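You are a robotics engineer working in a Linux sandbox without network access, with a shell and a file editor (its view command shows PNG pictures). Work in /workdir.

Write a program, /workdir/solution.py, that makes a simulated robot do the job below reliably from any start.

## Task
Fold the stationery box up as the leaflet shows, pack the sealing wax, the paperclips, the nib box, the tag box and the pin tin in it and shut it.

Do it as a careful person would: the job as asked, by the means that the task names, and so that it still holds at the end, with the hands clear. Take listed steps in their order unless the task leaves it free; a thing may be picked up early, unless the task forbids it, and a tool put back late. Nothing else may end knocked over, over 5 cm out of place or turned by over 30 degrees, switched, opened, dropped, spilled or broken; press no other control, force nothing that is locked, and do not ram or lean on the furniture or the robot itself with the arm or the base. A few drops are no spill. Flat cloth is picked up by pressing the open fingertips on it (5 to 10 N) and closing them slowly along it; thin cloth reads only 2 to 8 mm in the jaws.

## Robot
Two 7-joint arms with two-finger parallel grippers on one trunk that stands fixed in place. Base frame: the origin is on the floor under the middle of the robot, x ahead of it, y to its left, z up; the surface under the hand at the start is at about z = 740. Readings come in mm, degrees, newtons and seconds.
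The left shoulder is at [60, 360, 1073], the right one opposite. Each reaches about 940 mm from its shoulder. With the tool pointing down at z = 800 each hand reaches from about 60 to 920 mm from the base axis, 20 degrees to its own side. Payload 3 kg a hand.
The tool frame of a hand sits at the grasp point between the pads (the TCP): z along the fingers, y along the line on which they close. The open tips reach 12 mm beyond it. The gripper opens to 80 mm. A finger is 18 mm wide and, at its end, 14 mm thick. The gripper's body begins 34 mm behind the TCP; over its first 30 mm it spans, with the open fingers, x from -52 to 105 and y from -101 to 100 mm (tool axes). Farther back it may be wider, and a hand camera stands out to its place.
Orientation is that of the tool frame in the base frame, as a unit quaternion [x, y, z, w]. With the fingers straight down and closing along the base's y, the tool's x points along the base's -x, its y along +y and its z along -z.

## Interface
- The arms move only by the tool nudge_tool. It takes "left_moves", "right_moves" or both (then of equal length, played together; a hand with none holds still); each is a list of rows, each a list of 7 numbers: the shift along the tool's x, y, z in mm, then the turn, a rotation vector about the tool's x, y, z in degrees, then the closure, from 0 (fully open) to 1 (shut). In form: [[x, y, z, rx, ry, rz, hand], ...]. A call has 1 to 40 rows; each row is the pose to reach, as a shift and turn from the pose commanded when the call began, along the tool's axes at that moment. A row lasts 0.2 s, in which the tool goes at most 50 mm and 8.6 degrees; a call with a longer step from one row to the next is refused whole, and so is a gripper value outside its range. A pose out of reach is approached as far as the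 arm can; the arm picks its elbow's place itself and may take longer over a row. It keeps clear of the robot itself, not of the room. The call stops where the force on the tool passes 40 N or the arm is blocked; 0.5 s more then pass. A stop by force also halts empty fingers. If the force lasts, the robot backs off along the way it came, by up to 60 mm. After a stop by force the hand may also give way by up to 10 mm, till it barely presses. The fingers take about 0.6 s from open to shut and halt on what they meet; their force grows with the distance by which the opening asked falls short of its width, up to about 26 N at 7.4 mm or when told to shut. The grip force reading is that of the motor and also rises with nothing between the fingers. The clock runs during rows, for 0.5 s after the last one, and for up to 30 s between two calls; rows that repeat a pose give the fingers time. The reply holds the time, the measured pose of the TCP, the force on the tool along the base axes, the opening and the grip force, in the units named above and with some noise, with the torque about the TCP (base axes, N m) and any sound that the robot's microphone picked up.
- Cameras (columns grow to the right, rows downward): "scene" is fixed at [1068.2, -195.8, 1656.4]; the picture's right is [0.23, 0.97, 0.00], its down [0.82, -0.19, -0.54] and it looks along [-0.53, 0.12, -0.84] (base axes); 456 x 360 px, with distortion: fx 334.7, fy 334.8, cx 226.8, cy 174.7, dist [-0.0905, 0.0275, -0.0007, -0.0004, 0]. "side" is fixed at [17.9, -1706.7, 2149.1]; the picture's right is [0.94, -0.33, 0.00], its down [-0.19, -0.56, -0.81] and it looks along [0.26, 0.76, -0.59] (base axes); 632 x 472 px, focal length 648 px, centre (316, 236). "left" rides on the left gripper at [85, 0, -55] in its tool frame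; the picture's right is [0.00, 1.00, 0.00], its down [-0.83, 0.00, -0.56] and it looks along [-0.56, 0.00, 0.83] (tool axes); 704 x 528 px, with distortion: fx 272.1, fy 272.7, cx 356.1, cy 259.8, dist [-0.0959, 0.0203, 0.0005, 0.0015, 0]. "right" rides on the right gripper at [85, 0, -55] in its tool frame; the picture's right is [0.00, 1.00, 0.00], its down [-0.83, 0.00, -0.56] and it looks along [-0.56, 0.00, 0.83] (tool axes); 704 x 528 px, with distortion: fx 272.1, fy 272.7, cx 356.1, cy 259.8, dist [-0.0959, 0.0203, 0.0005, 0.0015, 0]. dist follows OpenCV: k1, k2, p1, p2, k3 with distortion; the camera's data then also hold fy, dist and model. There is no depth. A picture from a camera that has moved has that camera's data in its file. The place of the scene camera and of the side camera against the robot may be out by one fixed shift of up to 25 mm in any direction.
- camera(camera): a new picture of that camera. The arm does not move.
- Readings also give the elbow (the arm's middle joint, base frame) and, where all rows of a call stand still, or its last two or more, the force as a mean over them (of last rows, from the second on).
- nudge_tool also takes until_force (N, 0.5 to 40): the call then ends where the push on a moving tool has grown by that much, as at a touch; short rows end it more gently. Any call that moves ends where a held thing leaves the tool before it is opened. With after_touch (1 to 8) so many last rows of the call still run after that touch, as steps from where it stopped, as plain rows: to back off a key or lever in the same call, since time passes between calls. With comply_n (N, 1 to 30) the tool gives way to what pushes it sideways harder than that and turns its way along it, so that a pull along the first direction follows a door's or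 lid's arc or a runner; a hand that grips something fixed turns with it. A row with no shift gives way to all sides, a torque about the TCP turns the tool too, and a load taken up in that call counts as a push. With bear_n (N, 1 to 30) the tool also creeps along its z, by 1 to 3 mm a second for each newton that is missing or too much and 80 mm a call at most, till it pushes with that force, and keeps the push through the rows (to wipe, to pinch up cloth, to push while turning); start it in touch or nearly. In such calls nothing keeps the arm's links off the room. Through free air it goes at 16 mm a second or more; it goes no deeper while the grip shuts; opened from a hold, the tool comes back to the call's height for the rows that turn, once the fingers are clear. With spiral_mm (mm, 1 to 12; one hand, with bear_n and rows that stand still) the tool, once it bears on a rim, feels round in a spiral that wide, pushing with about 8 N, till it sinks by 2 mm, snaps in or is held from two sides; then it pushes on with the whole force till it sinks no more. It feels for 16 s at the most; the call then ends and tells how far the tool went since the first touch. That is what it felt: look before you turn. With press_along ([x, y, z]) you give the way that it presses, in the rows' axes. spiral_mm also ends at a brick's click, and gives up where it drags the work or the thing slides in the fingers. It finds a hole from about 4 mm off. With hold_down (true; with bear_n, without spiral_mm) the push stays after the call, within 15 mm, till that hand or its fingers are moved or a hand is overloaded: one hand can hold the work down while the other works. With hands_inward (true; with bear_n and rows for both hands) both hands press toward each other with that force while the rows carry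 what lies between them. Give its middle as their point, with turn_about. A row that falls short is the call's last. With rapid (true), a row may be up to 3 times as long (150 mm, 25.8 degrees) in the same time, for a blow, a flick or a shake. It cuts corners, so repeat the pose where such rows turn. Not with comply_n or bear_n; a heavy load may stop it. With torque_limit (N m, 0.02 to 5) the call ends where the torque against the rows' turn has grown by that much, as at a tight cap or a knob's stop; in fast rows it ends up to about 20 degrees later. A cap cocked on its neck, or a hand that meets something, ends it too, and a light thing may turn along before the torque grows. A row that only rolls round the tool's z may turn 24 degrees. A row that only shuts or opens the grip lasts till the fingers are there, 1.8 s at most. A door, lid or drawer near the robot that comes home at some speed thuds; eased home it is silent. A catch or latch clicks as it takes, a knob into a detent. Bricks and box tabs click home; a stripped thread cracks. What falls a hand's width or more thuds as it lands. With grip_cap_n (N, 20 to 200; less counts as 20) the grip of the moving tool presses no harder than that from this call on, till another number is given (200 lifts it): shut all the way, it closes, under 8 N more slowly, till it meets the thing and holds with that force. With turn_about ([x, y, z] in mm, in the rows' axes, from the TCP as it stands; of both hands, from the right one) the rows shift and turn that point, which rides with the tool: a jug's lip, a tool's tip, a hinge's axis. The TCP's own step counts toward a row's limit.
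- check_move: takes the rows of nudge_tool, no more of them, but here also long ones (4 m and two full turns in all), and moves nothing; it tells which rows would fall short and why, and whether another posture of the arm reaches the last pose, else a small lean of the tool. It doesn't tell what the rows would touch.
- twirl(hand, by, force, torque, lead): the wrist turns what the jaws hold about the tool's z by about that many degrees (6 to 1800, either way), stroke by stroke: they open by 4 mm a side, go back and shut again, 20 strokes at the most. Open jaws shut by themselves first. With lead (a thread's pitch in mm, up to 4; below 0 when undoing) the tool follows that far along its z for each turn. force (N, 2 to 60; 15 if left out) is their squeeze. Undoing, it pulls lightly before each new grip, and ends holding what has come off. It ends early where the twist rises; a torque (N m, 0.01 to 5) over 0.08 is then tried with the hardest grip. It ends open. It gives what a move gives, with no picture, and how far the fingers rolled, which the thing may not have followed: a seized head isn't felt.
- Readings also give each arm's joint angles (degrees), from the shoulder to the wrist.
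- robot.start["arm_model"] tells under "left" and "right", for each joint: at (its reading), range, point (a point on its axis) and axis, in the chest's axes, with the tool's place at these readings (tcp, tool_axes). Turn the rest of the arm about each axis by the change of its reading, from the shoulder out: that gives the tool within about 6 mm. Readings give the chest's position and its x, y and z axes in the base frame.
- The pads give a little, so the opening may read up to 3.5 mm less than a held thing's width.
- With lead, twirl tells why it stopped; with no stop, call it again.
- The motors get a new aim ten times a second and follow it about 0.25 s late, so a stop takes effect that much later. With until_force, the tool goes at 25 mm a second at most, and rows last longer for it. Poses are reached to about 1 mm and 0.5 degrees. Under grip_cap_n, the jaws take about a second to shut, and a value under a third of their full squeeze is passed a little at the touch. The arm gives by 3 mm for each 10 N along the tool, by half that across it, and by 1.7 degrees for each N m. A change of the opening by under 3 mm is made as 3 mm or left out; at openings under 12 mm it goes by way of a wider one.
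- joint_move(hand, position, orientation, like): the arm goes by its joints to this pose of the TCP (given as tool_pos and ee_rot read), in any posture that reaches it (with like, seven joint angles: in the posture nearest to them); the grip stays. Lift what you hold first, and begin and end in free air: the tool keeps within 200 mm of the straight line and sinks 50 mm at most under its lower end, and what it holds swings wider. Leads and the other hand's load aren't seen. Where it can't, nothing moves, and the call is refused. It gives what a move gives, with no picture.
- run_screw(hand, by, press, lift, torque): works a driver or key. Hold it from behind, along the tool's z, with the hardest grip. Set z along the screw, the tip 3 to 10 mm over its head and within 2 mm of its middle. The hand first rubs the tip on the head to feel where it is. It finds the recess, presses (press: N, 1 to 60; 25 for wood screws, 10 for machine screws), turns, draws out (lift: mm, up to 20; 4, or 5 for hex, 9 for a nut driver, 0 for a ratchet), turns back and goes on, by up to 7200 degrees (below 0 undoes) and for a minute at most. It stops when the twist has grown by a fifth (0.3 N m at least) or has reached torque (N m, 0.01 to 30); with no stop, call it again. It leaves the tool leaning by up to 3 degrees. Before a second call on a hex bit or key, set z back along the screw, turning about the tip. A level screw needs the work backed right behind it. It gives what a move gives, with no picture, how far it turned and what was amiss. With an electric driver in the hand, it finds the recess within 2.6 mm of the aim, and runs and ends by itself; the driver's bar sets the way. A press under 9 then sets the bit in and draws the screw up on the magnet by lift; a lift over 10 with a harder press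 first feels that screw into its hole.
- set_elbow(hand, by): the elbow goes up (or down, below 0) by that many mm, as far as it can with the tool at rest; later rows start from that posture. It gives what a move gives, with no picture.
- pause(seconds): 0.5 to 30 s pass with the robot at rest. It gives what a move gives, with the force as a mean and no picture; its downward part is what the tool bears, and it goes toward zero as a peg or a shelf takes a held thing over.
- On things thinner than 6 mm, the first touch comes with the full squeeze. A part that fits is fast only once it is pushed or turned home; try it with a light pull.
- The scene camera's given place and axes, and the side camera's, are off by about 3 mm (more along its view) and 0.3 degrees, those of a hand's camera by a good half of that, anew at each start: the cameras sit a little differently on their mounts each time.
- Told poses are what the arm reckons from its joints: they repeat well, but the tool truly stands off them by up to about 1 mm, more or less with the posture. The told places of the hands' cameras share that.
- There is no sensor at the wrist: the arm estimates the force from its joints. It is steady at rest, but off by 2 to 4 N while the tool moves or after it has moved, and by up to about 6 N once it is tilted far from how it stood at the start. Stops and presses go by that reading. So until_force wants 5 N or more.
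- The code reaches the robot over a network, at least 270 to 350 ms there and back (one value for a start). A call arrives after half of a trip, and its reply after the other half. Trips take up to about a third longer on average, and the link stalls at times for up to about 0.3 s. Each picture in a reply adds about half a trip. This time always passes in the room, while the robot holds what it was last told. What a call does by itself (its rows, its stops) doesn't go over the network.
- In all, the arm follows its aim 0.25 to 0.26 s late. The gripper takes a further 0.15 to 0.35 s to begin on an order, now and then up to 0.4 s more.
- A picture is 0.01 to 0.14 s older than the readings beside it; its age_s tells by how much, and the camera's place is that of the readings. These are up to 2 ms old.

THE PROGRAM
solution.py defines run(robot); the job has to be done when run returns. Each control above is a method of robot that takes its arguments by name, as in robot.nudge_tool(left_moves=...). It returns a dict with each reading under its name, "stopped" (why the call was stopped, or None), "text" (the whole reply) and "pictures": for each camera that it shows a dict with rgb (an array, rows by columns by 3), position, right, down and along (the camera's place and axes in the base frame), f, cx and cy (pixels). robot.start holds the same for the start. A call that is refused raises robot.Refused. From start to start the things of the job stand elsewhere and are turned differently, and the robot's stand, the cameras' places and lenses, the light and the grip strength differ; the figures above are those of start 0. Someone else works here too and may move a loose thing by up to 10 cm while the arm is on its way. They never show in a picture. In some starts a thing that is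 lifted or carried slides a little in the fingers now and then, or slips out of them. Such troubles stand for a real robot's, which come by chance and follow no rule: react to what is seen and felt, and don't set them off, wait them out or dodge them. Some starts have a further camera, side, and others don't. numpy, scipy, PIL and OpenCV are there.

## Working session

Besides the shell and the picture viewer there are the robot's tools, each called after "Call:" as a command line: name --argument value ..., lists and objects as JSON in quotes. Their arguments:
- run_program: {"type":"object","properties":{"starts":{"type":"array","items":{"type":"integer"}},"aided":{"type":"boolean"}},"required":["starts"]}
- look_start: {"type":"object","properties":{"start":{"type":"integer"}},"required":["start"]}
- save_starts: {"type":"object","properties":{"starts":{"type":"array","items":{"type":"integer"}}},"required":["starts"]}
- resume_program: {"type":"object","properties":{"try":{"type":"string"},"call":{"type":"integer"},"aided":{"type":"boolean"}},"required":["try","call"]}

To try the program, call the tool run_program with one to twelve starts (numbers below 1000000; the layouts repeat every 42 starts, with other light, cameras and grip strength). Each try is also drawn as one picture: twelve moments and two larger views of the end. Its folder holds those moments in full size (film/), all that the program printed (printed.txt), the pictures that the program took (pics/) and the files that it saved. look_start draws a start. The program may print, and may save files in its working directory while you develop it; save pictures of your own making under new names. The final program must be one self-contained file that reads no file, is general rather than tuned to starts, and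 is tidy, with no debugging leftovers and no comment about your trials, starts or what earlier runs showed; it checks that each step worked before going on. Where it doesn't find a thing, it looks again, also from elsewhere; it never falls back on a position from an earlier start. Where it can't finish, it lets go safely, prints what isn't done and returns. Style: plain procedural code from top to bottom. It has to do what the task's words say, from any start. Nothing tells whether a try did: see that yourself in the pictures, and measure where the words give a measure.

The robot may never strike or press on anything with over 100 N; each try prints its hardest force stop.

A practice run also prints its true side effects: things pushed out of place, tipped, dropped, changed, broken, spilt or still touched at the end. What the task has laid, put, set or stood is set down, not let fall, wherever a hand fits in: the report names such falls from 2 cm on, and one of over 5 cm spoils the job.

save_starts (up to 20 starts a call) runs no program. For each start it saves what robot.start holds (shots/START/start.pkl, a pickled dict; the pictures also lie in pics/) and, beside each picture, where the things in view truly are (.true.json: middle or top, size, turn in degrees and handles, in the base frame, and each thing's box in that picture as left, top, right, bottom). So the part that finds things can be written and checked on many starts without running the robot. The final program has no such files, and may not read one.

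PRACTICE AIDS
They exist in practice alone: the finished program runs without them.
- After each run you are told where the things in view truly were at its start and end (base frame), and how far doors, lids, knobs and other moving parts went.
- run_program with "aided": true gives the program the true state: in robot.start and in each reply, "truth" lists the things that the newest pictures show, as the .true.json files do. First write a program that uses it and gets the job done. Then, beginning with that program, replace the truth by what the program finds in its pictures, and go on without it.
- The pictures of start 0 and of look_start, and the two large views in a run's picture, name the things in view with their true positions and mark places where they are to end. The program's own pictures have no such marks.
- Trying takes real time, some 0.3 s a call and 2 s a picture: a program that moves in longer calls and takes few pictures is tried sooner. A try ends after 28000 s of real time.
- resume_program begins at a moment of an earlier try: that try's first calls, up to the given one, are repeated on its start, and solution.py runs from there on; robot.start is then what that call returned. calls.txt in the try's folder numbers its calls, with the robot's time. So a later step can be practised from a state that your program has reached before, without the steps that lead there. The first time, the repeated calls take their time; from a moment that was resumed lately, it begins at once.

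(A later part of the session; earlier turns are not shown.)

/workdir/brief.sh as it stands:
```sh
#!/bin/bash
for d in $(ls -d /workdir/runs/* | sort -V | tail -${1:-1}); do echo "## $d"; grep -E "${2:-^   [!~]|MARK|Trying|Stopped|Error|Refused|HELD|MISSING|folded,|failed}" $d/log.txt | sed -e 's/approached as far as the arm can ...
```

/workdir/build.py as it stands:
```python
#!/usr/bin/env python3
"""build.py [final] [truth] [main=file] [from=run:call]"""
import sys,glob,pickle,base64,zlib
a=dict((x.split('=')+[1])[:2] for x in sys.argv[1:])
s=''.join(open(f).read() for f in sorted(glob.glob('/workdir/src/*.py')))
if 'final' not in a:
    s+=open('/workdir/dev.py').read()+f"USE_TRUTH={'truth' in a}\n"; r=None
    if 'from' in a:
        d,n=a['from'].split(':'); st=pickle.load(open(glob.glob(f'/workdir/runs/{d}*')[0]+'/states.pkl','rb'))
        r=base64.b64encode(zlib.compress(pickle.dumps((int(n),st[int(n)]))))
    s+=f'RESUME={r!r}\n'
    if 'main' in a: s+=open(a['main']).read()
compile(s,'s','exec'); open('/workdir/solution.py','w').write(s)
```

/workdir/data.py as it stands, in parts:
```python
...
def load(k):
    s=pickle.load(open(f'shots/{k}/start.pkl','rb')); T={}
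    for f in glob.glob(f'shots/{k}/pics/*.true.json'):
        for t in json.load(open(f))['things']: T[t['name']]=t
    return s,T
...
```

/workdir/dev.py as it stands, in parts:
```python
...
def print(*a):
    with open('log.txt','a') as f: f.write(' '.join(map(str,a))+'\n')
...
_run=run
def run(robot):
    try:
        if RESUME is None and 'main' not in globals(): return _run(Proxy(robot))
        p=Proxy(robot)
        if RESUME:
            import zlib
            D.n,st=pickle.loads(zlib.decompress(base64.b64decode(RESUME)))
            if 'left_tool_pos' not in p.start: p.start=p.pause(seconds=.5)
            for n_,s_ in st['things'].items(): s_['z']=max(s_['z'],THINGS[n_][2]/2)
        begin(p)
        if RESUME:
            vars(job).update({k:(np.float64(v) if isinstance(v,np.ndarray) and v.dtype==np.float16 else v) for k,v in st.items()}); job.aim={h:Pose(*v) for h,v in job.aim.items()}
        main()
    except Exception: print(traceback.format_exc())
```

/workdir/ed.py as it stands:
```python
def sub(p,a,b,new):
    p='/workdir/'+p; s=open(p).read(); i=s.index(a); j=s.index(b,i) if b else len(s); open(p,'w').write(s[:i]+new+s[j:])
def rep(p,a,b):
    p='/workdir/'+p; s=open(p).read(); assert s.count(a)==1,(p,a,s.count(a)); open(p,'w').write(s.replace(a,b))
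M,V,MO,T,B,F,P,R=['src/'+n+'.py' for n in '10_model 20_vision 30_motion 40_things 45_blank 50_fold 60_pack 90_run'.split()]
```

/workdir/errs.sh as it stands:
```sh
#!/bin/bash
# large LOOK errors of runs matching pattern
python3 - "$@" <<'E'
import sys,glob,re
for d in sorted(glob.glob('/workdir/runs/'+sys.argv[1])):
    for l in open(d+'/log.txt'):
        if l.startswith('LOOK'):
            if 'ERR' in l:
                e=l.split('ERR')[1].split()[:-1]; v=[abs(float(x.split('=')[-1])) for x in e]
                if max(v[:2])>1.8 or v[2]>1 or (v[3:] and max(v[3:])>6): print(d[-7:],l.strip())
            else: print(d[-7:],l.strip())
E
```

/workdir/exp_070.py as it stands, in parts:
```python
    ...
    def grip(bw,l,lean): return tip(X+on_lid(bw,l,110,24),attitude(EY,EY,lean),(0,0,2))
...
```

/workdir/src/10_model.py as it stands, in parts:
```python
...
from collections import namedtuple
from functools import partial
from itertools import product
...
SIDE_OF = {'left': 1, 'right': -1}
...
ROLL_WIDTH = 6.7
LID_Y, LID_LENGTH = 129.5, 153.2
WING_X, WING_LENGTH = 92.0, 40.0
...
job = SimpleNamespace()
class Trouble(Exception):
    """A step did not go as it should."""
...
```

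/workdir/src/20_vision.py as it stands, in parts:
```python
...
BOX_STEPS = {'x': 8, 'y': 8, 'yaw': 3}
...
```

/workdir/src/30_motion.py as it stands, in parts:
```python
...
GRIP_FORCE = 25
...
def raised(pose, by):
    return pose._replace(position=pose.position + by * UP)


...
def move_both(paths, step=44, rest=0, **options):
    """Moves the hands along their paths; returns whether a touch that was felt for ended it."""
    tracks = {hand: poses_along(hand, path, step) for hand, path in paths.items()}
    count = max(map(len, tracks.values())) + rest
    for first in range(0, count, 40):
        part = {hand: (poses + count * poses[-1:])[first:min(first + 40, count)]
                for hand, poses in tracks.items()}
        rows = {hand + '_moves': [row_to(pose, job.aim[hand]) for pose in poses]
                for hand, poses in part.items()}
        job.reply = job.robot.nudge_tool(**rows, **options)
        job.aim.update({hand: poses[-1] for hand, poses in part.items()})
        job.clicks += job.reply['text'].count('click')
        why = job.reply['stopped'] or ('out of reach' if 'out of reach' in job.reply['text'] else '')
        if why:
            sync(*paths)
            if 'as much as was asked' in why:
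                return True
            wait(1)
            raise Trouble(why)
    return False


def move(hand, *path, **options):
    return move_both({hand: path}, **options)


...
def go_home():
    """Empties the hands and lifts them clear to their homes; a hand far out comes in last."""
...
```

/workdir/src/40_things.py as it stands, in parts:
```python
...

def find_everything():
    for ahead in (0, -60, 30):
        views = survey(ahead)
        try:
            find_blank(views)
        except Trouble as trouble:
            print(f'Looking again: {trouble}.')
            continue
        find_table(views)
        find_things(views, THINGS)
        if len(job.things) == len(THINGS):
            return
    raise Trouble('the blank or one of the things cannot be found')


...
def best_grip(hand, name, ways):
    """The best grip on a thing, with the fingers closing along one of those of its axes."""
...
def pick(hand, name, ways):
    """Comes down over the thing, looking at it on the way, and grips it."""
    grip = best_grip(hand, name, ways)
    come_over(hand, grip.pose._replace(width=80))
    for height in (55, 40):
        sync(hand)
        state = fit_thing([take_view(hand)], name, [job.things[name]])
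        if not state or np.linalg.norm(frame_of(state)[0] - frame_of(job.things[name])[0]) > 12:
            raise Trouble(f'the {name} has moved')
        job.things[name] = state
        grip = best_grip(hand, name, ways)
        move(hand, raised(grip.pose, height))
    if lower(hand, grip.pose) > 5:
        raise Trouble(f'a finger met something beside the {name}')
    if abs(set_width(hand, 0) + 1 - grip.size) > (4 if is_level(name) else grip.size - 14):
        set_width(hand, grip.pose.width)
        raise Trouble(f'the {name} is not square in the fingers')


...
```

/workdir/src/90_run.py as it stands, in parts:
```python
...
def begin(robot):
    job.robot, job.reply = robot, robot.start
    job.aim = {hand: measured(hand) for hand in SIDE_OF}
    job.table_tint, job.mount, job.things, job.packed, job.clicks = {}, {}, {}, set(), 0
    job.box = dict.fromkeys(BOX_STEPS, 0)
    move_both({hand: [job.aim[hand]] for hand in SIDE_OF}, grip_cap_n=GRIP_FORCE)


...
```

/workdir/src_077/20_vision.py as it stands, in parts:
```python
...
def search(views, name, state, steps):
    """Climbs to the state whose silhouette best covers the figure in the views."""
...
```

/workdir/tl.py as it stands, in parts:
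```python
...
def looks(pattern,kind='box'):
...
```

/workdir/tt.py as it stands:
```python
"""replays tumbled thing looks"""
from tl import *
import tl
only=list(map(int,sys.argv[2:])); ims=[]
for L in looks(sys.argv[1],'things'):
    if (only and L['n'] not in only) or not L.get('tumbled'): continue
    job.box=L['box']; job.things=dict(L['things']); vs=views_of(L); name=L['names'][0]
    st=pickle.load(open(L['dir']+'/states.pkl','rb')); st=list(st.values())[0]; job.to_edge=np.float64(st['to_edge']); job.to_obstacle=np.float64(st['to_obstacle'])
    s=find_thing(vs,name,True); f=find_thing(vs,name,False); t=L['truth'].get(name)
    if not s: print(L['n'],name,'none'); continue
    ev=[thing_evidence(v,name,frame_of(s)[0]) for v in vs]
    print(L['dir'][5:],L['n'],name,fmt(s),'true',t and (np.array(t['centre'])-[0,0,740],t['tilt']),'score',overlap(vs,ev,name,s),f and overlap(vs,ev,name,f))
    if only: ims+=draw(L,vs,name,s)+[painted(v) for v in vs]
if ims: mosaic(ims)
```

```bash
cd /workdir && python3 - <<'E'
from ed import *
sub(R,"def run(robot)",None,'''def run(robot):
    begin(robot)
    stages = {'finding the things': find_everything, 'placing the blank': place_blank,
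              'folding the box': fold_box, 'packing it': pack_things, 'shutting it': shut_box}
    try:
        for what, stage in list(stages.items()):
            stage()
            del stages[what]
        print('The box is folded, packed and shut.')
    except (Trouble, robot.Refused) as trouble:
        print(f"Stopped, because {trouble}. Not done: {', '.join(stages)}.")
        with suppress(Trouble, robot.Refused):
            go_home()
''')
rep(R,"    move_both({hand: [job.aim[hand]] for hand in SIDE_OF}, grip_cap_n=GRIP_FORCE)\n","")
rep(M,"from functools","from contextlib import suppress\nfrom functools")
rep(M,"LID_Y, LID_LENGTH = 129.5, 153.2","LID_LENGTH = 153.2")
rep(T,"def find_everything():\n","def find_everything():\n    move_both({hand: [job.aim[hand]] for hand in SIDE_OF}, grip_cap_n=GRIP_FORCE)\n")
rep(T,"def find_everything():\n    move_both({hand: [job.aim[hand]] for hand in SIDE_OF}, grip_cap_n=GRIP_FORCE)\n","def find_everything():\n")
rep(R,"    job.box = dict.fromkeys(BOX_STEPS, 0)\n","    job.box = dict.fromkeys(BOX_STEPS, 0)\n    move_both({hand: [job.aim[hand]] for hand in SIDE_OF}, grip_cap_n=GRIP_FORCE)\n")
rep(MO,"        job.reply = job.robot.nudge_tool(**rows, **options)\n","""        try:
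            job.reply = job.robot.nudge_tool(**rows, **options)
        except job.robot.Refused as refusal:
            raise Trouble(refusal) from None
""")
rep(T,"""        grip = best_grip(hand, name, ways)
        move(hand, raised(grip.pose, height))
""","""        grip = best_grip(hand, name, ways)
        if grip.room < -3:
            raise Trouble(f'there is no room for the fingers beside the {name}')
        move(hand, raised(grip.pose, height))
""")
E
./build.py
```

```text
(no output)
```

Call:
run_program --starts '[2,5,8,9]' --aided true

```text
start 2: the program ran to its end; ended at 710 s after 302 calls; force stops 1, the hardest at 40 N; side effects: none; picture: runs/082_start2/film.png
truly, at the start (base frame, mm): stationery box middle [592.0, 225.0, 741.0], turned 150.0 degrees; sealing wax middle [477.0, -208.0, 749.0], turned -53.0 degrees; stationery box inside top [592.0, 223.0, 743.0], turned 150.0 degrees; paperclips middle [641.0, -162.0, 750.0], turned 13.0 degrees; nib box middle [470.0, 564.0, 749.0], turned 7.0 degrees; tag box middle [613.0, 489.0, 749.0], turned -143.0 degrees; pin tin middle [534.0, -334.0, 750.0], turned -13.0 degrees; stationery box right front ear middle [542.0, 378.0, 741.0], turned to -0.0 degrees (shut 90.0, open 0.0); stationery box inner wall middle [672.0, 363.0, 741.0], turned to 0.0 degrees (shut 90.0, open 0.0); stationery box right side middle [488.0, 285.0, 741.0], turned to 0.0 degrees (shut 90.0, open 0.0); stationery box wall top middle [659.0, 340.0, 741.0], turned to -0.0 degrees (shut 90.0, open 0.0); stationery box front wall middle [645.0, 317.0, 741.0], turned to -0.0 degrees (shut 90.0, open 0.0); stationery box lid flap middle [441.0, -37.0, 741.0], turned to 0.0 degrees (shut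 90.0, open 0.0); stationery box lid middle [489.0, 46.0, 741.0], turned to 0.0 degrees (shut 90.0, open 0.0); stationery box right lid wing middle [392.0, 99.0, 741.0], turned to 0.0 degrees (shut 90.0, open 0.0); stationery box right back ear middle [435.0, 194.0, 741.0], turned to 0.0 degrees (shut 90.0, open 0.0)
truly, at the end (base frame, mm): stationery box middle [570.0, 67.0, 742.0], turned 178.0 degrees; sealing wax middle [440.0, -380.0, 749.0], turned -50.0 degrees; stationery box inside top [570.0, 65.0, 743.0], turned 178.0 degrees; paperclips middle [710.0, -271.0, 750.0], turned 13.0 degrees; nib box middle [470.0, 564.0, 749.0], turned 7.0 degrees; tag box middle [613.0, 489.0, 749.0], turned -143.0 degrees; pin tin middle [534.0, -334.0, 750.0], turned -13.0 degrees; stationery box right front ear middle [505.0, 149.0, 767.0], turned to 86.7 degrees (shut 90.0, open 0.0); stationery box lid flap middle [561.0, -235.0, 742.0], turned to 0.0 degrees (shut 90.0, open 0.0); stationery box inner wall middle [575.0, 227.0, 742.0], turned to 0.2 degrees (shut 90.0, open 0.0); stationery box wall top middle [574.0, 200.0, 742.0], turned to 0.0 degrees (shut 90.0, open 0.0); stationery box front wall middle [574.0, 173.0, 742.0], turned to 0.1 degrees (shut 90.0, open 0.0); stationery box left front ear middle [641.0, 145.0, 766.0], turned to 85.7 degrees (shut 90.0, open 0.0); stationery box lid middle [564.0, -139.0, 741.0], turned to -0.0 degrees (shut 90.0, open 0.0); stationery box right lid wing middle [453.0, -139.0, 742.0], turned to 0.0 degrees (shut 90.0, open 0.0); stationery box right side middle [473.0, 70.0, 766.0], turned to 88.0 degrees (shut 90.0, open 0.0)
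truly, parts that move: stationery box right front ear turns from 90 (shut) to 0 (open) degrees: -0 at the start, -32.2 to 148.1 on the way, 86.7 at the end; stationery box inner wall turns from 90 (shut) to 0 (open) degrees: 0 at the start, 0 to 0.4 on the way, 0.2 at the end; stationery box right side turns from 90 (shut) to 0 (open) degrees: 0 at the start, 0 to 149.2 on the way, 88 at the end; stationery box wall top turns from 90 (shut) to 0 (open) degrees: -0 at the start, -0.1 to 0.3 on the way, 0 at the end; stationery box front wall turns from 90 (shut) to 0 (open) degrees: -0 at the start, -0 to 0.2 on the way, 0.1 at the end; stationery box lid flap turns from 90 (shut) to 0 (open) degrees: 0 at the start, 0 to 0 on the way, 0 at the end; stationery box lid turns from 90 (shut) to 0 (open) degrees: 0 at the start, 0 to 0 on the way, -0 at the end; stationery box right lid wing turns from 90 (shut) to 0 (open) degrees: 0 at the start, 0 to 0 on the way, 0 at the end

start 5: the program ran to its end; ended at 656 s after 296 calls; force stops 0; side effects: none; picture: runs/082_start5/film.png
truly, at the start (base frame, mm): stationery box middle [574.0, 23.0, 741.0], turned 18.0 degrees; sealing wax middle [609.0, -234.0, 749.0], turned -37.0 degrees; stationery box inside top [574.0, 24.0, 743.0], turned 18.0 degrees; paperclips middle [748.0, -189.0, 750.0], turned -106.0 degrees; nib box middle [440.0, 445.0, 749.0], turned 111.0 degrees; tag box middle [634.0, 399.0, 749.0], turned 85.0 degrees; pin tin middle [488.0, -332.0, 750.0], turned -88.0 degrees; stationery box lid middle [510.0, 219.0, 741.0], turned to 0.0 degrees (shut 90.0, open 0.0); stationery box lid flap middle [480.0, 310.0, 741.0], turned to 0.0 degrees (shut 90.0, open 0.0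); stationery box left lid wing middle [404.0, 187.0, 741.0], turned to 0.0 degrees (shut 90.0, open 0.0); stationery box back wall middle [541.0, 123.0, 741.0], turned to -0.0 degrees (shut 90.0, open 0.0); stationery box right lid wing middle [614.0, 256.0, 741.0], turned to 0.0 degrees (shut 90.0, open 0.0); stationery box left back ear middle [427.0, 85.0, 741.0], turned to 0.0 degrees (shut 90.0, open 0.0); stationery box right back ear middle [656.0, 160.0, 741.0], turned to 0.0 degrees (shut 90.0, open 0.0); stationery box inner wall middle [624.0, -129.0, 741.0], turned to 0.0 degrees (shut 90.0, open 0.0); stationery box left front ear middle [493.0, -117.0, 741.0], turned to -0.0 degrees (shut 90.0, open 0.0)
truly, at the end (base frame, mm): stationery box middle [576.0, -70.0, 742.0], turned 1.0 degrees; sealing wax middle [680.0, -345.0, 749.0], turned -37.0 degrees; stationery box inside top [576.0, -69.0, 743.0], turned 1.0 degrees; paperclips middle [771.0, -260.0, 750.0], turned -106.0 degrees; nib box middle [440.0, 445.0, 749.0], turned 111.0 degrees; tag box middle [634.0, 399.0, 749.0], turned 85.0 degrees; pin tin middle [488.0, -332.0, 750.0], turned -88.0 degrees; stationery box wall top middle [577.0, -149.0, 790.0], turned to 80.0 degrees (shut 90.0, open 0.0); stationery box lid flap middle [572.0, 216.0, 761.0], turned to 78.6 degrees (shut 90.0, open 0.0); stationery box left front ear middle [509.0, -150.0, 766.0], turned to 89.6 degrees (shut 90.0, open 0.0); stationery box front wall middle [577.0, -152.0, 766.0], turned to 89.5 degrees (shut 90.0, open 0.0); stationery box inner wall middle [577.0, -145.0, 767.0], turned to 99.0 degrees (shut 90.0, open 0.0); stationery box left lid wing middle [481.0, 138.0, 760.0], turned to 92.1 degrees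 (shut 90.0, open 0.0); stationery box right front ear middle [644.0, -148.0, 766.0], turned to 89.6 degrees (shut 90.0, open 0.0); stationery box lid middle [573.0, 136.0, 741.0], turned to 0.0 degrees (shut 90.0, open 0.0); stationery box right lid wing middle [663.0, 140.0, 760.0], turned to 94.6 degrees (shut 90.0, open 0.0)
truly, parts that move: stationery box lid turns from 90 (shut) to 0 (open) degrees: 0 at the start, 0 to 0.5 on the way, 0 at the end; stationery box lid flap turns from 90 (shut) to 0 (open) degrees: 0 at the start, 0 to 134.8 on the way, 78.6 at the end; stationery box left lid wing turns from 90 (shut) to 0 (open) degrees: 0 at the start, 0 to 156.7 on the way, 92.1 at the end; stationery box back wall turns from 90 (shut) to 0 (open) degrees: -0 at the start, -0.1 to -0 on the way, -0 at the end; stationery box right lid wing turns from 90 (shut) to 0 (open) degrees: 0 at the start, 0 to 160.7 on the way, 94.6 at the end; stationery box left back ear turns from 90 (shut) to 0 (open) degrees: 0 at the start, -37.3 to 145.2 on the way, 85.1 at the end; stationery box right back ear turns from 90 (shut) to 0 (open) degrees: 0 at the start, -43.1 to 146.8 on the way, 85.8 at the end; stationery box inner wall turns from 90 (shut) to 0 (open) degrees: 0 at the start, -0.3 to 111.5 on the way, 99 at the end

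start 8: the program ran to its end; ended at 784 s after 328 calls; force stops 0; side effects: none; picture: runs/082_start8/film.png
truly, at the start (base frame, mm): stationery box middle [644.0, 79.0, 741.0], turned 4.0 degrees; sealing wax middle [705.0, -262.0, 749.0], turned -74.0 degrees; stationery box inside top [644.0, 81.0, 743.0], turned 4.0 degrees; paperclips middle [606.0, -188.0, 750.0], turned -55.0 degrees; nib box middle [560.0, 553.0, 749.0], turned -146.0 degrees; tag box middle [607.0, 480.0, 749.0], turned 13.0 degrees; pin tin middle [484.0, -167.0, 750.0], turned 159.0 degrees; stationery box left lid wing middle [520.0, 281.0, 741.0], turned to 0.0 degrees (shut 90.0, open 0.0); stationery box inner wall middle [655.0, -80.0, 741.0], turned to 0.0 degrees (shut 90.0, open 0.0); stationery box wall top middle [653.0, -54.0, 741.0], turned to -0.0 degrees (shut 90.0, open 0.0); stationery box left back ear middle [517.0, 176.0, 741.0], turned to 0.0 degrees (shut 90.0, open 0.0); stationery box front wall middle [651.0, -26.0, 741.0], turned to -0.0 degrees (shut 90.0, open 0.0); stationery box lid middle [630.0, 285.0, 741.0], turned to 0.0 degrees (shut 90.0, open 0.0); stationery box lid flap middle [624.0, 381.0, 741.0], turned to 0.0 degrees (shut 90.0, open 0.0); stationery box right front ear middle [772.0, -20.0, 741.0], turned to -0.0 degrees (shut 90.0, open 0.0); stationery box left front ear middle [531.0, -36.0, 741.0], turned to -0.0 degrees (shut 90.0, open 0.0)
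truly, at the end (base frame, mm): stationery box middle [581.0, -69.0, 742.0], turned -3.0 degrees; sealing wax middle [745.0, -300.0, 749.0], turned -74.0 degrees; stationery box inside top [581.0, -67.0, 743.0], turned -3.0 degrees; paperclips middle [665.0, -344.0, 750.0], turned -55.0 degrees; nib box middle [560.0, 553.0, 749.0], turned -146.0 degrees; tag box middle [607.0, 480.0, 749.0], turned 13.0 degrees; pin tin middle [480.0, -330.0, 750.0], turned 159.0 degrees; stationery box wall top middle [577.0, -148.0, 790.0], turned to 80.1 degrees (shut 90.0, open 0.0); stationery box lid flap middle [595.0, 217.0, 761.0], turned to 78.1 degrees (shut 90.0, open 0.0); stationery box front wall middle [577.0, -151.0, 766.0], turned to 89.5 degrees (shut 90.0, open 0.0); stationery box inner wall middle [577.0, -144.0, 767.0], turned to 98.9 degrees (shut 90.0, open 0.0); stationery box left front ear middle [510.0, -144.0, 766.0], turned to 89.6 degrees (shut 90.0, open 0.0); stationery box left lid wing middle [500.0, 144.0, 760.0], turned to 93.9 degrees (shut 90.0, open 0.0); stationery box right front ear middle [645.0, -151.0, 766.0], turned to 89.6 degrees (shut 90.0, open 0.0); stationery box lid middle [591.0, 137.0, 741.0], turned to 0.0 degrees (shut 90.0, open 0.0); stationery box left side middle [484.0, -64.0, 766.0], turned to 89.4 degrees (shut 90.0, open 0.0)
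truly, parts that move: stationery box left lid wing turns from 90 (shut) to 0 (open) degrees: 0 at the start, 0 to 159.2 on the way, 93.9 at the end; stationery box inner wall turns from 90 (shut) to 0 (open) degrees: 0 at the start, -0.3 to 110.1 on the way, 98.9 at the end; stationery box wall top turns from 90 (shut) to 0 (open) degrees: -0 at the start, -0.1 to 97.7 on the way, 80.1 at the end; stationery box left back ear turns from 90 (shut) to 0 (open) degrees: 0 at the start, -36.5 to 143 on the way, 83.8 at the end; stationery box front wall turns from 90 (shut) to 0 (open) degrees: -0 at the start, -0 to 90.5 on the way, 89.5 at the end; stationery box lid turns from 90 (shut) to 0 (open) degrees: 0 at the start, 0 to 0.2 on the way, 0 at the end; stationery box lid flap turns from 90 (shut) to 0 (open) degrees: 0 at the start, 0 to 133.7 on the way, 78.1 at the end; stationery box right front ear turns from 90 (shut) to 0 (open) degrees: -0 at the start, -41.4 to 147.7 on the way, 89.6 at the end

start 9: the program ran to its end; ended at 842 s after 345 calls; force stops 1, the hardest at 46 N; side effects: none; picture: runs/082_start9/film.png
truly, at the start (base frame, mm): stationery box middle [551.0, 229.0, 741.0], turned -171.0 degrees; sealing wax middle [571.0, -232.0, 749.0], turned -125.0 degrees; stationery box inside top [551.0, 228.0, 743.0], turned -171.0 degrees; paperclips middle [680.0, -238.0, 750.0], turned 82.0 degrees; nib box middle [429.0, 444.0, 749.0], turned 149.0 degrees; tag box middle [650.0, 506.0, 749.0], turned 38.0 degrees; pin tin middle [663.0, -354.0, 750.0], turned 159.0 degrees; stationery box right lid wing middle [472.0, 6.0, 741.0], turned to 0.0 degrees (shut 90.0, open 0.0); stationery box inner wall middle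 [527.0, 388.0, 741.0], turned to 0.0 degrees (shut 90.0, open 0.0); stationery box wall top middle [531.0, 361.0, 741.0], turned to -0.0 degrees (shut 90.0, open 0.0); stationery box front wall middle [535.0, 334.0, 741.0], turned to -0.0 degrees (shut 90.0, open 0.0); stationery box lid flap middle [595.0, -70.0, 741.0], turned to 0.0 degrees (shut 90.0, open 0.0); stationery box lid middle [581.0, 25.0, 741.0], turned to 0.0 degrees (shut 90.0, open 0.0); stationery box right front ear middle [415.0, 318.0, 741.0], turned to -0.0 degrees (shut 90.0, open 0.0); stationery box left front ear middle [654.0, 354.0, 741.0], turned to -0.0 degrees (shut 90.0, open 0.0); stationery box right back ear middle [447.0, 107.0, 741.0], turned to 0.0 degrees (shut 90.0, open 0.0)
truly, at the end (base frame, mm): stationery box middle [543.0, 68.0, 742.0], turned -175.0 degrees; sealing wax middle [560.0, -360.0, 749.0], turned -124.0 degrees; stationery box inside top [543.0, 66.0, 743.0], turned -175.0 degrees; paperclips middle [720.0, -280.0, 750.0], turned 81.0 degrees; nib box middle [429.0, 444.0, 749.0], turned 149.0 degrees; tag box middle [650.0, 506.0, 749.0], turned 38.0 degrees; pin tin middle [663.0, -354.0, 750.0], turned 159.0 degrees; stationery box wall top middle [536.0, 146.0, 790.0], turned to 80.1 degrees (shut 90.0, open 0.0); stationery box lid flap middle [568.0, -217.0, 761.0], turned to 79.4 degrees (shut 90.0, open 0.0); stationery box front wall middle [536.0, 150.0, 766.0], turned to 89.5 degrees (shut 90.0, open 0.0); stationery box inner wall middle [536.0, 143.0, 767.0], turned to 98.9 degrees (shut 90.0, open 0.0); stationery box left front ear middle [603.0, 152.0, 766.0], turned to 89.6 degrees (shut 90.0, open 0.0); stationery box right front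 ear middle [469.0, 140.0, 766.0], turned to 89.6 degrees (shut 90.0, open 0.0); stationery box right lid wing middle [470.0, -148.0, 760.0], turned to 90.9 degrees (shut 90.0, open 0.0); stationery box lid middle [561.0, -137.0, 741.0], turned to 0.0 degrees (shut 90.0, open 0.0); stationery box left lid wing middle [651.0, -133.0, 760.0], turned to 94.1 degrees (shut 90.0, open 0.0)
truly, parts that move: stationery box right lid wing turns from 90 (shut) to 0 (open) degrees: 0 at the start, 0 to 154.4 on the way, 90.9 at the end; stationery box inner wall turns from 90 (shut) to 0 (open) degrees: 0 at the start, 0 to 111.7 on the way, 98.9 at the end; stationery box wall top turns from 90 (shut) to 0 (open) degrees: -0 at the start, -0.1 to 98.5 on the way, 80.1 at the end; stationery box front wall turns from 90 (shut) to 0 (open) degrees: -0 at the start, -0 to 90.6 on the way, 89.5 at the end; stationery box lid flap turns from 90 (shut) to 0 (open) degrees: 0 at the start, 0 to 135.7 on the way, 79.4 at the end; stationery box lid turns from 90 (shut) to 0 (open) degrees: 0 at the start, 0 to 0.3 on the way, 0 at the end; stationery box right front ear turns from 90 (shut) to 0 (open) degrees: -0 at the start, -33.2 to 147.3 on the way, 89.6 at the end; stationery box left front ear turns from 90 (shut) to 0 (open) degrees: -0 at the start, -42.1 to 145.7 on the way, 89.6 at the end
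```

```bash
cd /workdir; ./brief.sh 4 '^   [!~]|^DO|Trying|Stopped|Error|MISSING|MARK|failed'; ./errs.sh '082*'
```

```text
## /workdir/runs/082_start2
DO 10 put_aside right sealing wax [-116.0 433.6 9.0]
   ~ 13 sealing wax free [418.0 -279.0 9.0 0.0] was [477.0 -208.0 9.0 0.0]
Trying again: the sealing wax has moved.
18:down 
DO 18 put_aside right sealing wax [-101.6 524.7 9.0]
35:down 
DO 35 put_aside right paperclips [-236.0 311.4 10.0]
52:down 62:place 72:place 83:place 93:place 104:place 127:fold 
THINGS 149 nib box MISSING 0.4s
160:fold 177:fold 194:fold 
   ! 209 ['stopped in row 6 (right hand): the force on the tool passed its limit at 40 N (the readings are from after the stop)
Trying again: stopped in row 6 (right hand): the force on the tool passed its limit at 40 N (the readings are from after the stop)
214:fold 242:fold 271:fold 300:fold 
Stopped, because the front panel does not stay folded. Not done: folding the box, packing it, shutting it.

## /workdir/runs/082_start5
DO 10 put_aside right sealing wax [-46.9 -254.9 9.0]
27:down 
DO 27 put_aside right paperclips [97.3 -254.5 10.0]
44:down 55:place 66:place 76:place 87:place 97:place 120:fold 143:fold 160:fold 177:fold 206:fold 
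   ! 223 ['heard: click, click']
228:fold 250:fold 273:fold 296:fold 
NameError: name 'over_the_box' is not defined

## /workdir/runs/082_start8
DO 10 put_aside right sealing wax [37.9 -345.0 9.0]
   ! 19 ['stopped in row 6 (right hand): the held thing left the tool
Trying again: stopped in row 6 (right hand): the held thing left the tool
24:down 
DO 24 put_aside right sealing wax [36.0 -344.4 9.0]
41:down 
DO 41 put_aside right paperclips [-55.9 -263.5 10.0]
58:down 
DO 58 put_aside right pin tin [-177.3 -234.2 10.0]
75:down 85:place 95:place 105:place 128:fold 151:fold 168:fold 185:fold 214:fold 
   ! 231 ['heard: click, click']
236:fold 259:fold 282:fold 305:fold 328:fold 
NameError: name 'over_the_box' is not defined

## /workdir/runs/082_start9
DO 10 put_aside right paperclips [-59.0 482.0 10.0]
27:down 
DO 27 put_aside right sealing wax [48.3 461.0 9.0]
44:down 55:place 65:place 87:fold 110:fold 
   ! 120 ['stopped in row 6 (left hand): the force on the tool passed its limit at 46 N (the readings are from after the stop)
Trying again: stopped in row 6 (left hand): the force on the tool passed its limit at 46 N (the readings are from after the stop)
125:fold 148:fold 165:fold 182:fold 211:fold 239:fold 
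   ! 255 ['heard: click, click']
260:fold 283:fold 305:fold 
DO 305 put_aside right paperclips [-127.5 346.3 10.0]
322:down 345:fold 
NameError: name 'over_the_box' is not defined

_start2 LOOK 233 567.9 66.9 -182.0 roll=-8 ERR 0.5 -0.5 -0.0 roll=-8 0.7s
_start2 LOOK 242 566.3 68.5 -181.9 front=-2 roll=8 inner=1 ERR -0.7 0.4 -0.1 front=-2 roll=8 inner=1 0.8s
_start2 LOOK 271 568.0 68.2 -181.8 front=-3 roll=8 inner=4 ERR -0.3 0.5 0.1 front=-3 roll=7 inner=3 0.8s
_start2 LOOK 300 569.6 67.3 -181.8 front=-3 roll=8 inner=4 ERR -0.6 0.5 0.1 front=-3 roll=8 inner=4 0.8s
_start9 LOOK 77 530.4 72.3 -175.6 side-=13 ERR -0.8 1.9 -0.1 side-=0 0.7s
_start9 LOOK 211 537.3 71.8 -176.5 front=3 roll=-5 inner=10 ERR -1.0 0.6 0.0 front=2 roll=-5 inner=9 0.8s
_start9 LOOK 230 540.4 68.9 -176.8 roll=6 ERR -0.2 -0.1 -0.2 roll=-11 0.6s
_start9 LOOK 345 541.2 69.1 -175.1 flap=78 ERR -1.9 1.2 -0.1 flap=-2 0.5s
```

```bash
cd /workdir && python3 -c "import pyflakes" ; cat >> build.py <<'E'
import ast,builtins
src=''.join(open(f).read() for f in sorted(glob.glob('/workdir/src/*.py'))); import symtable
top=symtable.symtable(src,'s','exec'); known={x.get_name() for x in top.get_symbols() if x.is_assigned() or x.is_imported() or x.is_namespace()}; used=set()
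def walk(t):
    for x in t.get_symbols():
        if x.is_referenced() and (x.is_global() or t is top): used.add(x.get_name())
    for c in t.get_children(): walk(c)
walk(top)
if used-known-set(dir(builtins)): print('UNDEFINED',used-known-set(dir(builtins)))
if known-used-{'run'}: print('unused',known-used-{'run'})
long=[k+1 for k,l in enumerate(src.split('\n')) if len(l)>105]
if long: print('long lines',long)
E
./build.py; grep -n "def over_the_box" -A4 src_077/*; awk '/^MARK 194/,/^MARK 242/' runs/082_start2/log.txt | cut -c1-200
```

```text
UNDEFINED {'over_the_box'}
src_077/30_motion.py:168:def over_the_box():
src_077/30_motion.py-169-    """A height at which the fingers, and a thing in them, pass over the box."""
src_077/30_motion.py-170-    return np.vstack(solids_of('box', job.box))[:, 2].max() - TABLE + 35
src_077/30_motion.py-171-
src_077/30_motion.py-172-
MARK 194 433s fold [19 -4  0] [ 28 -12  -1]
  195 439s raise_front_wall>hover |l [-13.9 -192.4 89.0] F[-1  1 -2] |r [1.2 51.3 88.1] F[-2  0 -1] w80 | 
LOOK 197 562.4 71.5 -181.5 ERR 0.4 -0.7 -0.2 0.3s
  198 443s raise_front_wall>press |r [0.6 49.4 8.4] F[-2  1 -1] w80 | 
  199 446s raise_front_wall>press |r [0.1 49.2 5.2] F[ 4  2 18] w80 | 
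  200 449s raise_front_wall>square_sides |l [-131.4 -61.8 36.3] F[-1  1 -2] | 
  201 452s raise_front_wall>square_sides |l [-112.1 -62.2 36.4] F[-2  0 -1] | 563.2 72.4 178.5 side-=91
  202 454s raise_front_wall>square_sides |l [-131.0 -61.4 83.1] F[-1  1 -2] | side-=88
  203 458s raise_front_wall>square_sides |l [132.9 -62.1 35.9] F[-1  2 -1] | 
  204 461s raise_front_wall>square_sides |l [112.4 -62.2 35.6] F[-2  1 -3] | side+=87
  205 463s raise_front_wall>square_sides |l [133.3 -62.5 82.8] F[-2  2 -2] | 
  206 466s fold>raise_front_wall |l [-13.8 -191.5 68.7] F[ 0  2 -2] | 
  207 468s lift_edge>reach_edge |l [-13.6 -198.0 11.0] F[ 0  1 -2] | 
  208 470s lift_edge>reach_edge |l [-13.6 -197.0 3.2] F[-1  2  0] | 
  209 472s raise_front_wall>lift_edge |l [-13.4 -189.5 3.3] F[-2  2 -2] | 564.8 69.0 178.1
   ! 209 ['stopped in row 6 (right hand): the force on the tool passed its limit at 40 N (the readings are from after the stop); the commanded pose is now the measured one']
  210 474s lift_edge>wait |l [-13.8 -190.3 3.2] F[-2  2 -2] |r [-2.2 50.4 5.6] F[-3 -1  0] w80 | 
Trying again: stopped in row 6 (right hand): the force on the tool passed its limit at 40 N (the readings are from after the stop); the commanded pose is now the measured one.
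  211 479s look_from_home>go_home |l [25.6 -158.4 252.8] F[-2  1 -3] w80 |r [14.9 301.7 262.1] F[-2 -1 -2] w80 | 
  212 480s look_from_home>go_home |l [25.7 -158.5 252.7] F[-2  1 -3] w80 |r [15.0 301.5 262.0] F[-2 -1 -2] w80 | 
LOOK 214 564.3 69.3 -182.0 front=5 roll=-5 inner=1 ERR -0.7 0.2 -0.1 front=5 roll=-5 inner=1 0.8s
MARK 214 480s fold [18 -3  0] [24 -9 -1]
  215 486s raise_front_wall>hover |l [-14.3 -192.2 88.2] F[ 0  1 -1] |r [-0.5 50.7 87.6] F[-3  0 -1] w80 | 
LOOK 217 565.0 68.5 -182.1 ERR 0.2 -0.5 -0.2 0.3s
  218 490s raise_front_wall>press |r [0.3 49.5 9.6] F[-2 -1  0] w80 | 
  219 492s raise_front_wall>press |r [-0.6 48.9 5.3] F[ 4  2 18] w80 | 
  220 496s raise_front_wall>square_sides |l [-132.3 -62.1 37.0] F[ 1  1 -1] | 
  221 499s raise_front_wall>square_sides |l [-112.9 -61.7 36.9] F[-2  1 -3] | side-=90
  222 501s raise_front_wall>square_sides |l [-132.2 -61.7 83.7] F[-2  0 -4] | side-=88
  223 504s raise_front_wall>square_sides |l [131.6 -61.2 36.2] F[ 0 -1 -1] | 566.4 69.6 178.1
  224 507s raise_front_wall>square_sides |l [112.0 -61.5 35.9] F[ 1  1 -4] | 
  225 510s raise_front_wall>square_sides |l [132.4 -61.3 82.8] F[-2  2 -3] | 
  226 512s fold>raise_front_wall |l [-13.6 -191.7 69.0] F[-2 -1 -3] | 
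  227 514s lift_edge>reach_edge |l [-13.7 -196.9 11.6] F[ 0 -1 -3] | 
  228 516s lift_edge>reach_edge |l [-13.7 -198.2 3.4] F[ 0 -2  0] | 
  229 518s raise_front_wall>lift_edge |l [-14.0 -190.2 3.5] F[ -2 -13   0] | 567.2 67.4 177.9
  230 522s raise_front_wall>lift_edge |l [-13.7 -161.8 47.4] F[ 0  0 -1] | 
  231 523s raise_front_wall>lift_edge |l [-13.9 -172.1 57.8] F[ 1  1 -1] | 
LOOK 233 567.9 66.9 -182.0 roll=-8 ERR 0.5 -0.5 -0.0 roll=-8 0.7s
  234 528s fold>raise_front_wall |l [-0.5 -196.8 8.2] F[ 1  1 -1] | 
  235 537s fold>raise_front_wall |l [-0.2 -80.3 76.2] F[ 1  1 -1] | 
  236 542s fold>raise_front_wall |l [0.1 -50.8 33.0] F[-1  2 -1] | 
  237 544s raise_front_wall>wait |l [0.0 -50.7 33.2] F[-1  2 -1] |r [-0.1 48.1 5.2] F[-2  2 16] w80 | 
  238 547s fold>raise_front_wall |l [-0.1 -70.7 109.5] F[ 0  0 -4] | 
  239 552s look_from_home>go_home |l [33.1 -162.3 252.0] F[-1  1 -2] w80 |r [17.1 297.9 253.1] F[-1 -1 -2] w80 | 
  240 554s look_from_home>go_home |l [33.1 -162.3 252.0] F[-1  1 -2] w80 |r [17.2 297.8 253.0] F[-1 -1 -2] w80 | 
LOOK 242 566.3 68.5 -181.9 front=-2 roll=8 inner=1 ERR -0.7 0.4 -0.1 front=-2 roll=8 inner=1 0.8s
MARK 242 554s fold [ 1 14  1] [24 -9 -1]Traceback (most recent call last):
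  File "<string>", line 1, in <module>
    import pyflakes
ModuleNotFoundError: No module named 'pyflakes'
```

```bash
cd /workdir && awk '/^MARK 110/,/^MARK 125/' runs/082_start9/log.txt | cut -c1-200; for s in 082_start9 082_start5 082_start8 077_start0 077_start1 077_start22 077_start38; do echo $s; grep -A3 -B2 "raise_front_wall>lift_edge" runs/$s/log.txt | grep "lift_edge" | cut -c1-150; done
```

```text
MARK 110 238s fold [ 5 10  1] [-1 16  2]
  111 246s fold_up>hover |l [160.7 -53.7 88.4] F[-1  0  0] |r [-26.8 71.9 87.4] F[0 0 0] w80 | 
LOOK 113 532.4 71.5 -175.4 ERR -0.2 0.9 0.1 0.3s
  114 250s fold_up>press |r [-24.5 69.6 7.2] F[ 0 -1  0] w80 | 
  115 253s fold_up>press |r [-25.2 69.5 2.9] F[ 7  4 20] w80 | 533.4 71.4 -175.5
  116 254s fold_up>press |r [-25.3 69.5 2.8] F[ 8  4 24] w80 | 
  117 257s lift_edge>reach_edge |l [160.3 -52.2 13.0] F[ 0 -1  1] | 
  118 258s lift_edge>reach_edge |l [160.1 -52.6 3.7] F[ 0 -1  1] | 
  119 260s fold_up>lift_edge |l [159.4 -52.6 3.6] F[35 -2 11] | 
  120 262s fold_up>lift_edge |l [159.9 -53.0 3.2] F[ 2 -1 -1] | 
   ! 120 ['stopped in row 6 (left hand): the force on the tool passed its limit at 46 N (the readings are from after the stop); the commanded pose is now the measured one']
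  121 264s lift_edge>wait |l [159.8 -53.0 3.3] F[ 3 -1  0] |r [-26.2 69.3 3.2] F[2 1 4] w80 | 
Trying again: stopped in row 6 (left hand): the force on the tool passed its limit at 46 N (the readings are from after the stop); the commanded pose is now the measured one.
  122 272s look_from_home>go_home |l [-19.2 -155.7 255.0] F[0 0 0] w80 |r [14.9 300.4 263.1] F[0 0 0] w80 | 
  123 273s look_from_home>go_home |l [-19.2 -155.7 255.0] F[0 0 0] w80 |r [14.9 300.4 263.1] F[0 0 0] w80 | 
LOOK 125 532.8 72.2 -175.6 side+=18 ERR -0.6 0.8 -0.1 0.6s
MARK 125 273s fold [ 4 11  1] [-3 18  2]
082_start9
  196 476s lift_edge>reach_edge |l [-13.6 -197.9 10.2] F[ 1 -2  1] | 
  197 477s lift_edge>reach_edge |l [-13.3 -197.4 3.2] F[ 1 -1  1] | 
  198 479s raise_front_wall>lift_edge |l [-13.9 -188.7 3.1] F[  1 -16   1] | 538.8 70.2 -176.5
  199 483s raise_front_wall>lift_edge |l [-13.6 -160.7 47.9] F[ 2 -2 -1] | 
  200 484s raise_front_wall>lift_edge |l [-13.5 -171.8 58.1] F[ 2 -1 -1] | 
  224 550s lift_edge>reach_edge |l [-14.1 -197.8 11.5] F[ 1 -1  1] | 
  225 551s lift_edge>reach_edge |l [-12.9 -197.6 3.2] F[ 1 -3  4] | 
  226 553s raise_front_wall>lift_edge |l [-13.9 -189.2 3.4] F[  2 -16   5] | 540.6 69.4 -176.8
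  227 557s raise_front_wall>lift_edge |l [-13.7 -162.2 48.2] F[ 0 -8  4] | front=6 roll=41 inner=15
  228 559s raise_front_wall>lift_edge |l [-12.6 -171.0 57.3] F[ 3 -1 -1] | front=0 roll=17 inner=2
082_start5
  191 409s lift_edge>reach_edge |r [13.7 -197.4 11.0] F[0 1 0] | 
  192 410s lift_edge>reach_edge |r [13.7 -198.0 3.2] F[0 1 0] | 
  193 412s raise_front_wall>lift_edge |r [13.7 -189.9 3.2] F[  0 -14   0] | 
  194 416s raise_front_wall>lift_edge |r [14.2 -163.4 49.3] F[-1 -6  3] | 573.6 -69.8 2.4 roll=45 inner=15
  195 417s raise_front_wall>lift_edge |r [13.5 -171.1 57.9] F[0 2 0] | roll=18 inner=-0
082_start8
  199 464s lift_edge>reach_edge |r [13.5 -198.4 11.3] F[-2  0  1] | 
  200 466s lift_edge>reach_edge |r [14.1 -197.2 2.8] F[-2  0  2] | 
  201 468s raise_front_wall>lift_edge |r [14.6 -189.4 3.2] F[ -2 -14   1] | 579.8 -69.4 -0.2
  202 472s raise_front_wall>lift_edge |r [14.8 -163.9 48.8] F[-3 -6  3] | roll=44 inner=15
  203 474s raise_front_wall>lift_edge |r [14.0 -171.9 57.9] F[0 2 0] | roll=18 inner=-0
077_start0
  163 383s lift_edge>reach_edge |r [14.0 -197.4 10.8] F[ 2 -1  1] | 
  164 385s lift_edge>reach_edge |r [13.9 -197.3 3.6] F[0 1 0] | 
  165 387s raise_front_wall>lift_edge |r [13.8 -188.8 3.3] F[  0 -12   0] | 551.6 -68.6 3.9
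  166 391s raise_front_wall>lift_edge |r [13.8 -163.7 49.5] F[ 0 -6  3] | front=2 roll=42 inner=15
  167 392s raise_front_wall>lift_edge |r [13.8 -171.5 58.6] F[1 1 0] | front=-0 roll=17 inner=-0
077_start1
  198 437s lift_edge>reach_edge |l [-13.8 -197.2 11.8] F[1 0 0] | 
  199 439s lift_edge>reach_edge |l [-13.3 -198.2 3.2] F[ 1 -1  1] | 
  200 441s raise_front_wall>lift_edge |l [-14.0 -189.7 3.4] F[  0 -13   2] | 612.0 72.2 177.1
  201 445s raise_front_wall>lift_edge |l [-13.3 -164.0 48.7] F[ 2 -7  3] | roll=43 inner=15
  202 446s raise_front_wall>lift_edge |l [-13.7 -172.3 57.9] F[1 1 0] | roll=18 inner=1
077_start22
  206 443s lift_edge>reach_edge |r [13.8 -197.5 11.2] F[ 0 -1  1] | 
  207 444s lift_edge>reach_edge |r [13.6 -197.5 3.4] F[ 0 -1  3] | 
  208 446s raise_front_wall>lift_edge |r [14.0 -189.0 3.3] F[ -1 -13   4] | 639.0 -70.2 -3.5
  209 450s raise_front_wall>lift_edge |r [13.8 -163.6 48.6] F[-2 -9  5] | roll=43 inner=16
  210 451s raise_front_wall>lift_edge |r [13.3 -171.3 57.7] F[ 0 -1  1] | roll=17 inner=2
077_start38
  188 410s lift_edge>reach_edge |l [-13.3 -196.9 11.6] F[2 1 0] | 
  189 412s lift_edge>reach_edge |l [-14.5 -197.3 2.8] F[ 1 -1  0] | 
  190 414s raise_front_wall>lift_edge |l [-13.5 -189.7 3.2] F[  1 -13   1] | 
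  191 417s raise_front_wall>lift_edge |l [-14.1 -163.6 49.0] F[ 2 -6  3] | 543.4 70.8 177.0 roll=44 inner=15
  192 419s raise_front_wall>lift_edge |l [-13.5 -171.5 58.1] F[ 1 -1 -1] | roll=18 inner=-0
```

```bash
cd /workdir && for s in 082_start2 082_start9 082_start5 082_start8 077_start0 077_start1 077_start22 077_start38; do echo $s; python3 - $s <<'E'
import sys,re
L=open(f'/workdir/runs/{sys.argv[1]}/log.txt').read().split('\n'); o=[]
for a,b in zip(L,L[1:]):
    if '>press' in a and '>press' not in b:
        m=re.search(r'(\w+)>press \|(\w) \[(\S+) (\S+) (\S+)\] F\[([^]]*)\]',a); o.append(f"{m[1][:7]}:{m[2]}({float(m[4]):.0f}) {m[5]}")
print('  ',' '.join(o))
E
done; python3 - <<'E'
import pickle,numpy as np
st=pickle.load(open('/workdir/runs/082_start9/states.pkl','rb'))[110]
e=st['to_edge']; j=(110+750)//5
print([(250+5*i,float(e[i,j])) for i in range(18,32)])
E
grep -h "lift_edge" runs/082_start2/log.txt | head -20 | cut -c1-140
```

```text
082_start2
   drag:r(209) 6.8 drag:l(-65) 6.8 drag:r(211) 5.8 drag:l(-65) 6.8 drag:r(210) 5.7 fold_up:r(45) 6.3 fold_up:r(69) 3.5 fold_ea:r(154) 5.5 fold_ea:l(-154) 5.4 raise_f:r(49) 5.2 raise_f:r(49) 5.3 raise_f:r(50) 5.1 raise_f:r(50) 5.2
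082_start9
   drag:r(210) 5.7 drag:l(-65) 6.6 fold_up:r(44) 5.9 fold_up:r(70) 3.1 fold_up:r(70) 2.8 fold_up:r(70) 3.0 fold_ea:r(154) 5.4 fold_ea:l(-155) 5.2 raise_f:r(50) 4.7 raise_f:r(50) 4.6 lock_in:r(105) 5.3 fold_up:l(156) 6.2 fold_up:l(121) 3.3 fold_up:l(155) 4.7
082_start5
   drag:r(-65) 6.1 drag:l(210) 5.6 drag:r(-65) 6.4 drag:l(210) 5.5 drag:r(-65) 6.3 fold_up:l(45) 5.9 fold_up:l(69) 3.1 fold_ea:l(155) 5.1 fold_ea:r(-155) 4.9 raise_f:l(49) 4.7 lock_in:l(105) 5.2 fold_up:r(155) 6.0 fold_up:r(120) 3.0 fold_up:r(156) 4.9
082_start8
   drag:r(-65) 6.3 drag:l(210) 5.8 drag:r(-65) 6.1 fold_up:l(45) 5.9 fold_up:l(70) 3.1 fold_ea:l(155) 4.9 fold_ea:r(-155) 5.0 raise_f:l(49) 4.8 lock_in:l(105) 5.1 fold_up:r(156) 5.8 fold_up:r(120) 2.9 fold_up:r(120) 2.8 fold_up:r(156) 4.5
077_start0
   drag:r(-65) 6.7 drag:l(210) 5.8 drag:r(-65) 6.4 drag:l(210) 5.6 fold_up:l(45) 5.6 fold_up:l(70) 2.6 fold_ea:l(155) 4.7 fold_ea:r(-155) 5.4 raise_f:l(50) 4.4 lock_in:l(104) 4.9 fold_up:r(155) 6.1 fold_up:r(120) 3.3 fold_up:r(155) 4.9
077_start1
   drag:r(210) 6.5 drag:r(210) 6.5 drag:l(-65) 6.8 drag:r(210) 6.3 drag:l(-65) 6.6 drag:r(210) 6.1 fold_up:r(45) 6.7 fold_up:r(69) 3.9 fold_ea:r(154) 5.8 fold_ea:l(-155) 5.6 raise_f:r(49) 5.4 lock_in:r(105) 5.8 fold_up:l(154) 6.3 fold_up:l(121) 3.4 fold_up:l(121) 3.3 fold_up:l(155) 5.4
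077_start22
   drag:r(-65) 7.0 drag:l(210) 6.5 drag:r(-65) 6.7 drag:l(210) 6.3 drag:r(-65) 6.9 fold_up:l(44) 6.4 fold_up:l(69) 3.7 fold_ea:l(154) 6.0 fold_ea:r(-154) 5.8 raise_f:l(50) 5.5 lock_in:l(105) 5.9 fold_up:r(156) 6.5 fold_up:r(120) 3.7 fold_up:r(156) 5.1
077_start38
   drag:r(210) 6.1 drag:r(210) 5.5 drag:l(-65) 6.2 drag:r(210) 5.8 fold_up:r(45) 6.0 fold_up:r(70) 3.0 fold_ea:r(155) 5.3 fold_ea:l(-155) 4.8 raise_f:r(50) 4.6 lock_in:r(105) 5.4 fold_up:l(155) 5.6 fold_up:l(121) 2.7 fold_up:l(155) 4.3
[(340, -35.0), (345, -30.0), (350, -25.0), (355, -20.0), (360, -15.0), (365, -10.0), (370, -5.0), (375, 5.0), (380, 10.0), (385, 15.0), (390, 20.0), (395, 25.0), (400, 29.15625), (405, 33.53125)]
  111 215s lift_edge>reach_edge |l [-159.6 -52.8 11.7] F[-1  1 -2] | 
  112 217s lift_edge>reach_edge |l [-160.1 -52.5 4.1] F[-1  2 -3] | 
  113 219s fold_up>lift_edge |l [-151.2 -55.5 6.8] F[-14  -1  -4] | 556.2 71.0 179.4 side-=3
  114 221s fold_up>lift_edge |l [-141.5 -55.5 32.8] F[-7 -4 -3] | side-=37
  115 223s fold_up>lift_edge |l [-155.0 -52.1 37.7] F[ 1  0 -4] | side-=14
  133 269s lift_edge>reach_edge |l [161.2 -52.4 13.2] F[ 0  1 -2] | 
  134 270s lift_edge>reach_edge |l [159.7 -53.3 4.7] F[-2  0  0] | 
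  135 273s fold_up>lift_edge |l [149.7 -54.2 4.8] F[10 -3  5] | 559.6 71.4 179.0
  136 275s fold_up>lift_edge |l [140.7 -54.2 29.2] F[ 8 -3 -5] | 561.4 71.8 178.9 side+=30
  137 276s fold_up>lift_edge |l [155.7 -53.5 38.2] F[ 0  1 -4] | side+=9
  207 468s lift_edge>reach_edge |l [-13.6 -198.0 11.0] F[ 0  1 -2] | 
  208 470s lift_edge>reach_edge |l [-13.6 -197.0 3.2] F[-1  2  0] | 
  209 472s raise_front_wall>lift_edge |l [-13.4 -189.5 3.3] F[-2  2 -2] | 564.8 69.0 178.1
  210 474s lift_edge>wait |l [-13.8 -190.3 3.2] F[-2  2 -2] |r [-2.2 50.4 5.6] F[-3 -1  0] w80 | 
  227 514s lift_edge>reach_edge |l [-13.7 -196.9 11.6] F[ 0 -1 -3] | 
  228 516s lift_edge>reach_edge |l [-13.7 -198.2 3.4] F[ 0 -2  0] | 
  229 518s raise_front_wall>lift_edge |l [-14.0 -190.2 3.5] F[ -2 -13   0] | 567.2 67.4 177.9
  230 522s raise_front_wall>lift_edge |l [-13.7 -161.8 47.4] F[ 0  0 -1] | 
  231 523s raise_front_wall>lift_edge |l [-13.9 -172.1 57.8] F[ 1  1 -1] | 
  256 590s lift_edge>reach_edge |l [-13.5 -197.1 11.0] F[-1  0 -2] | 
```

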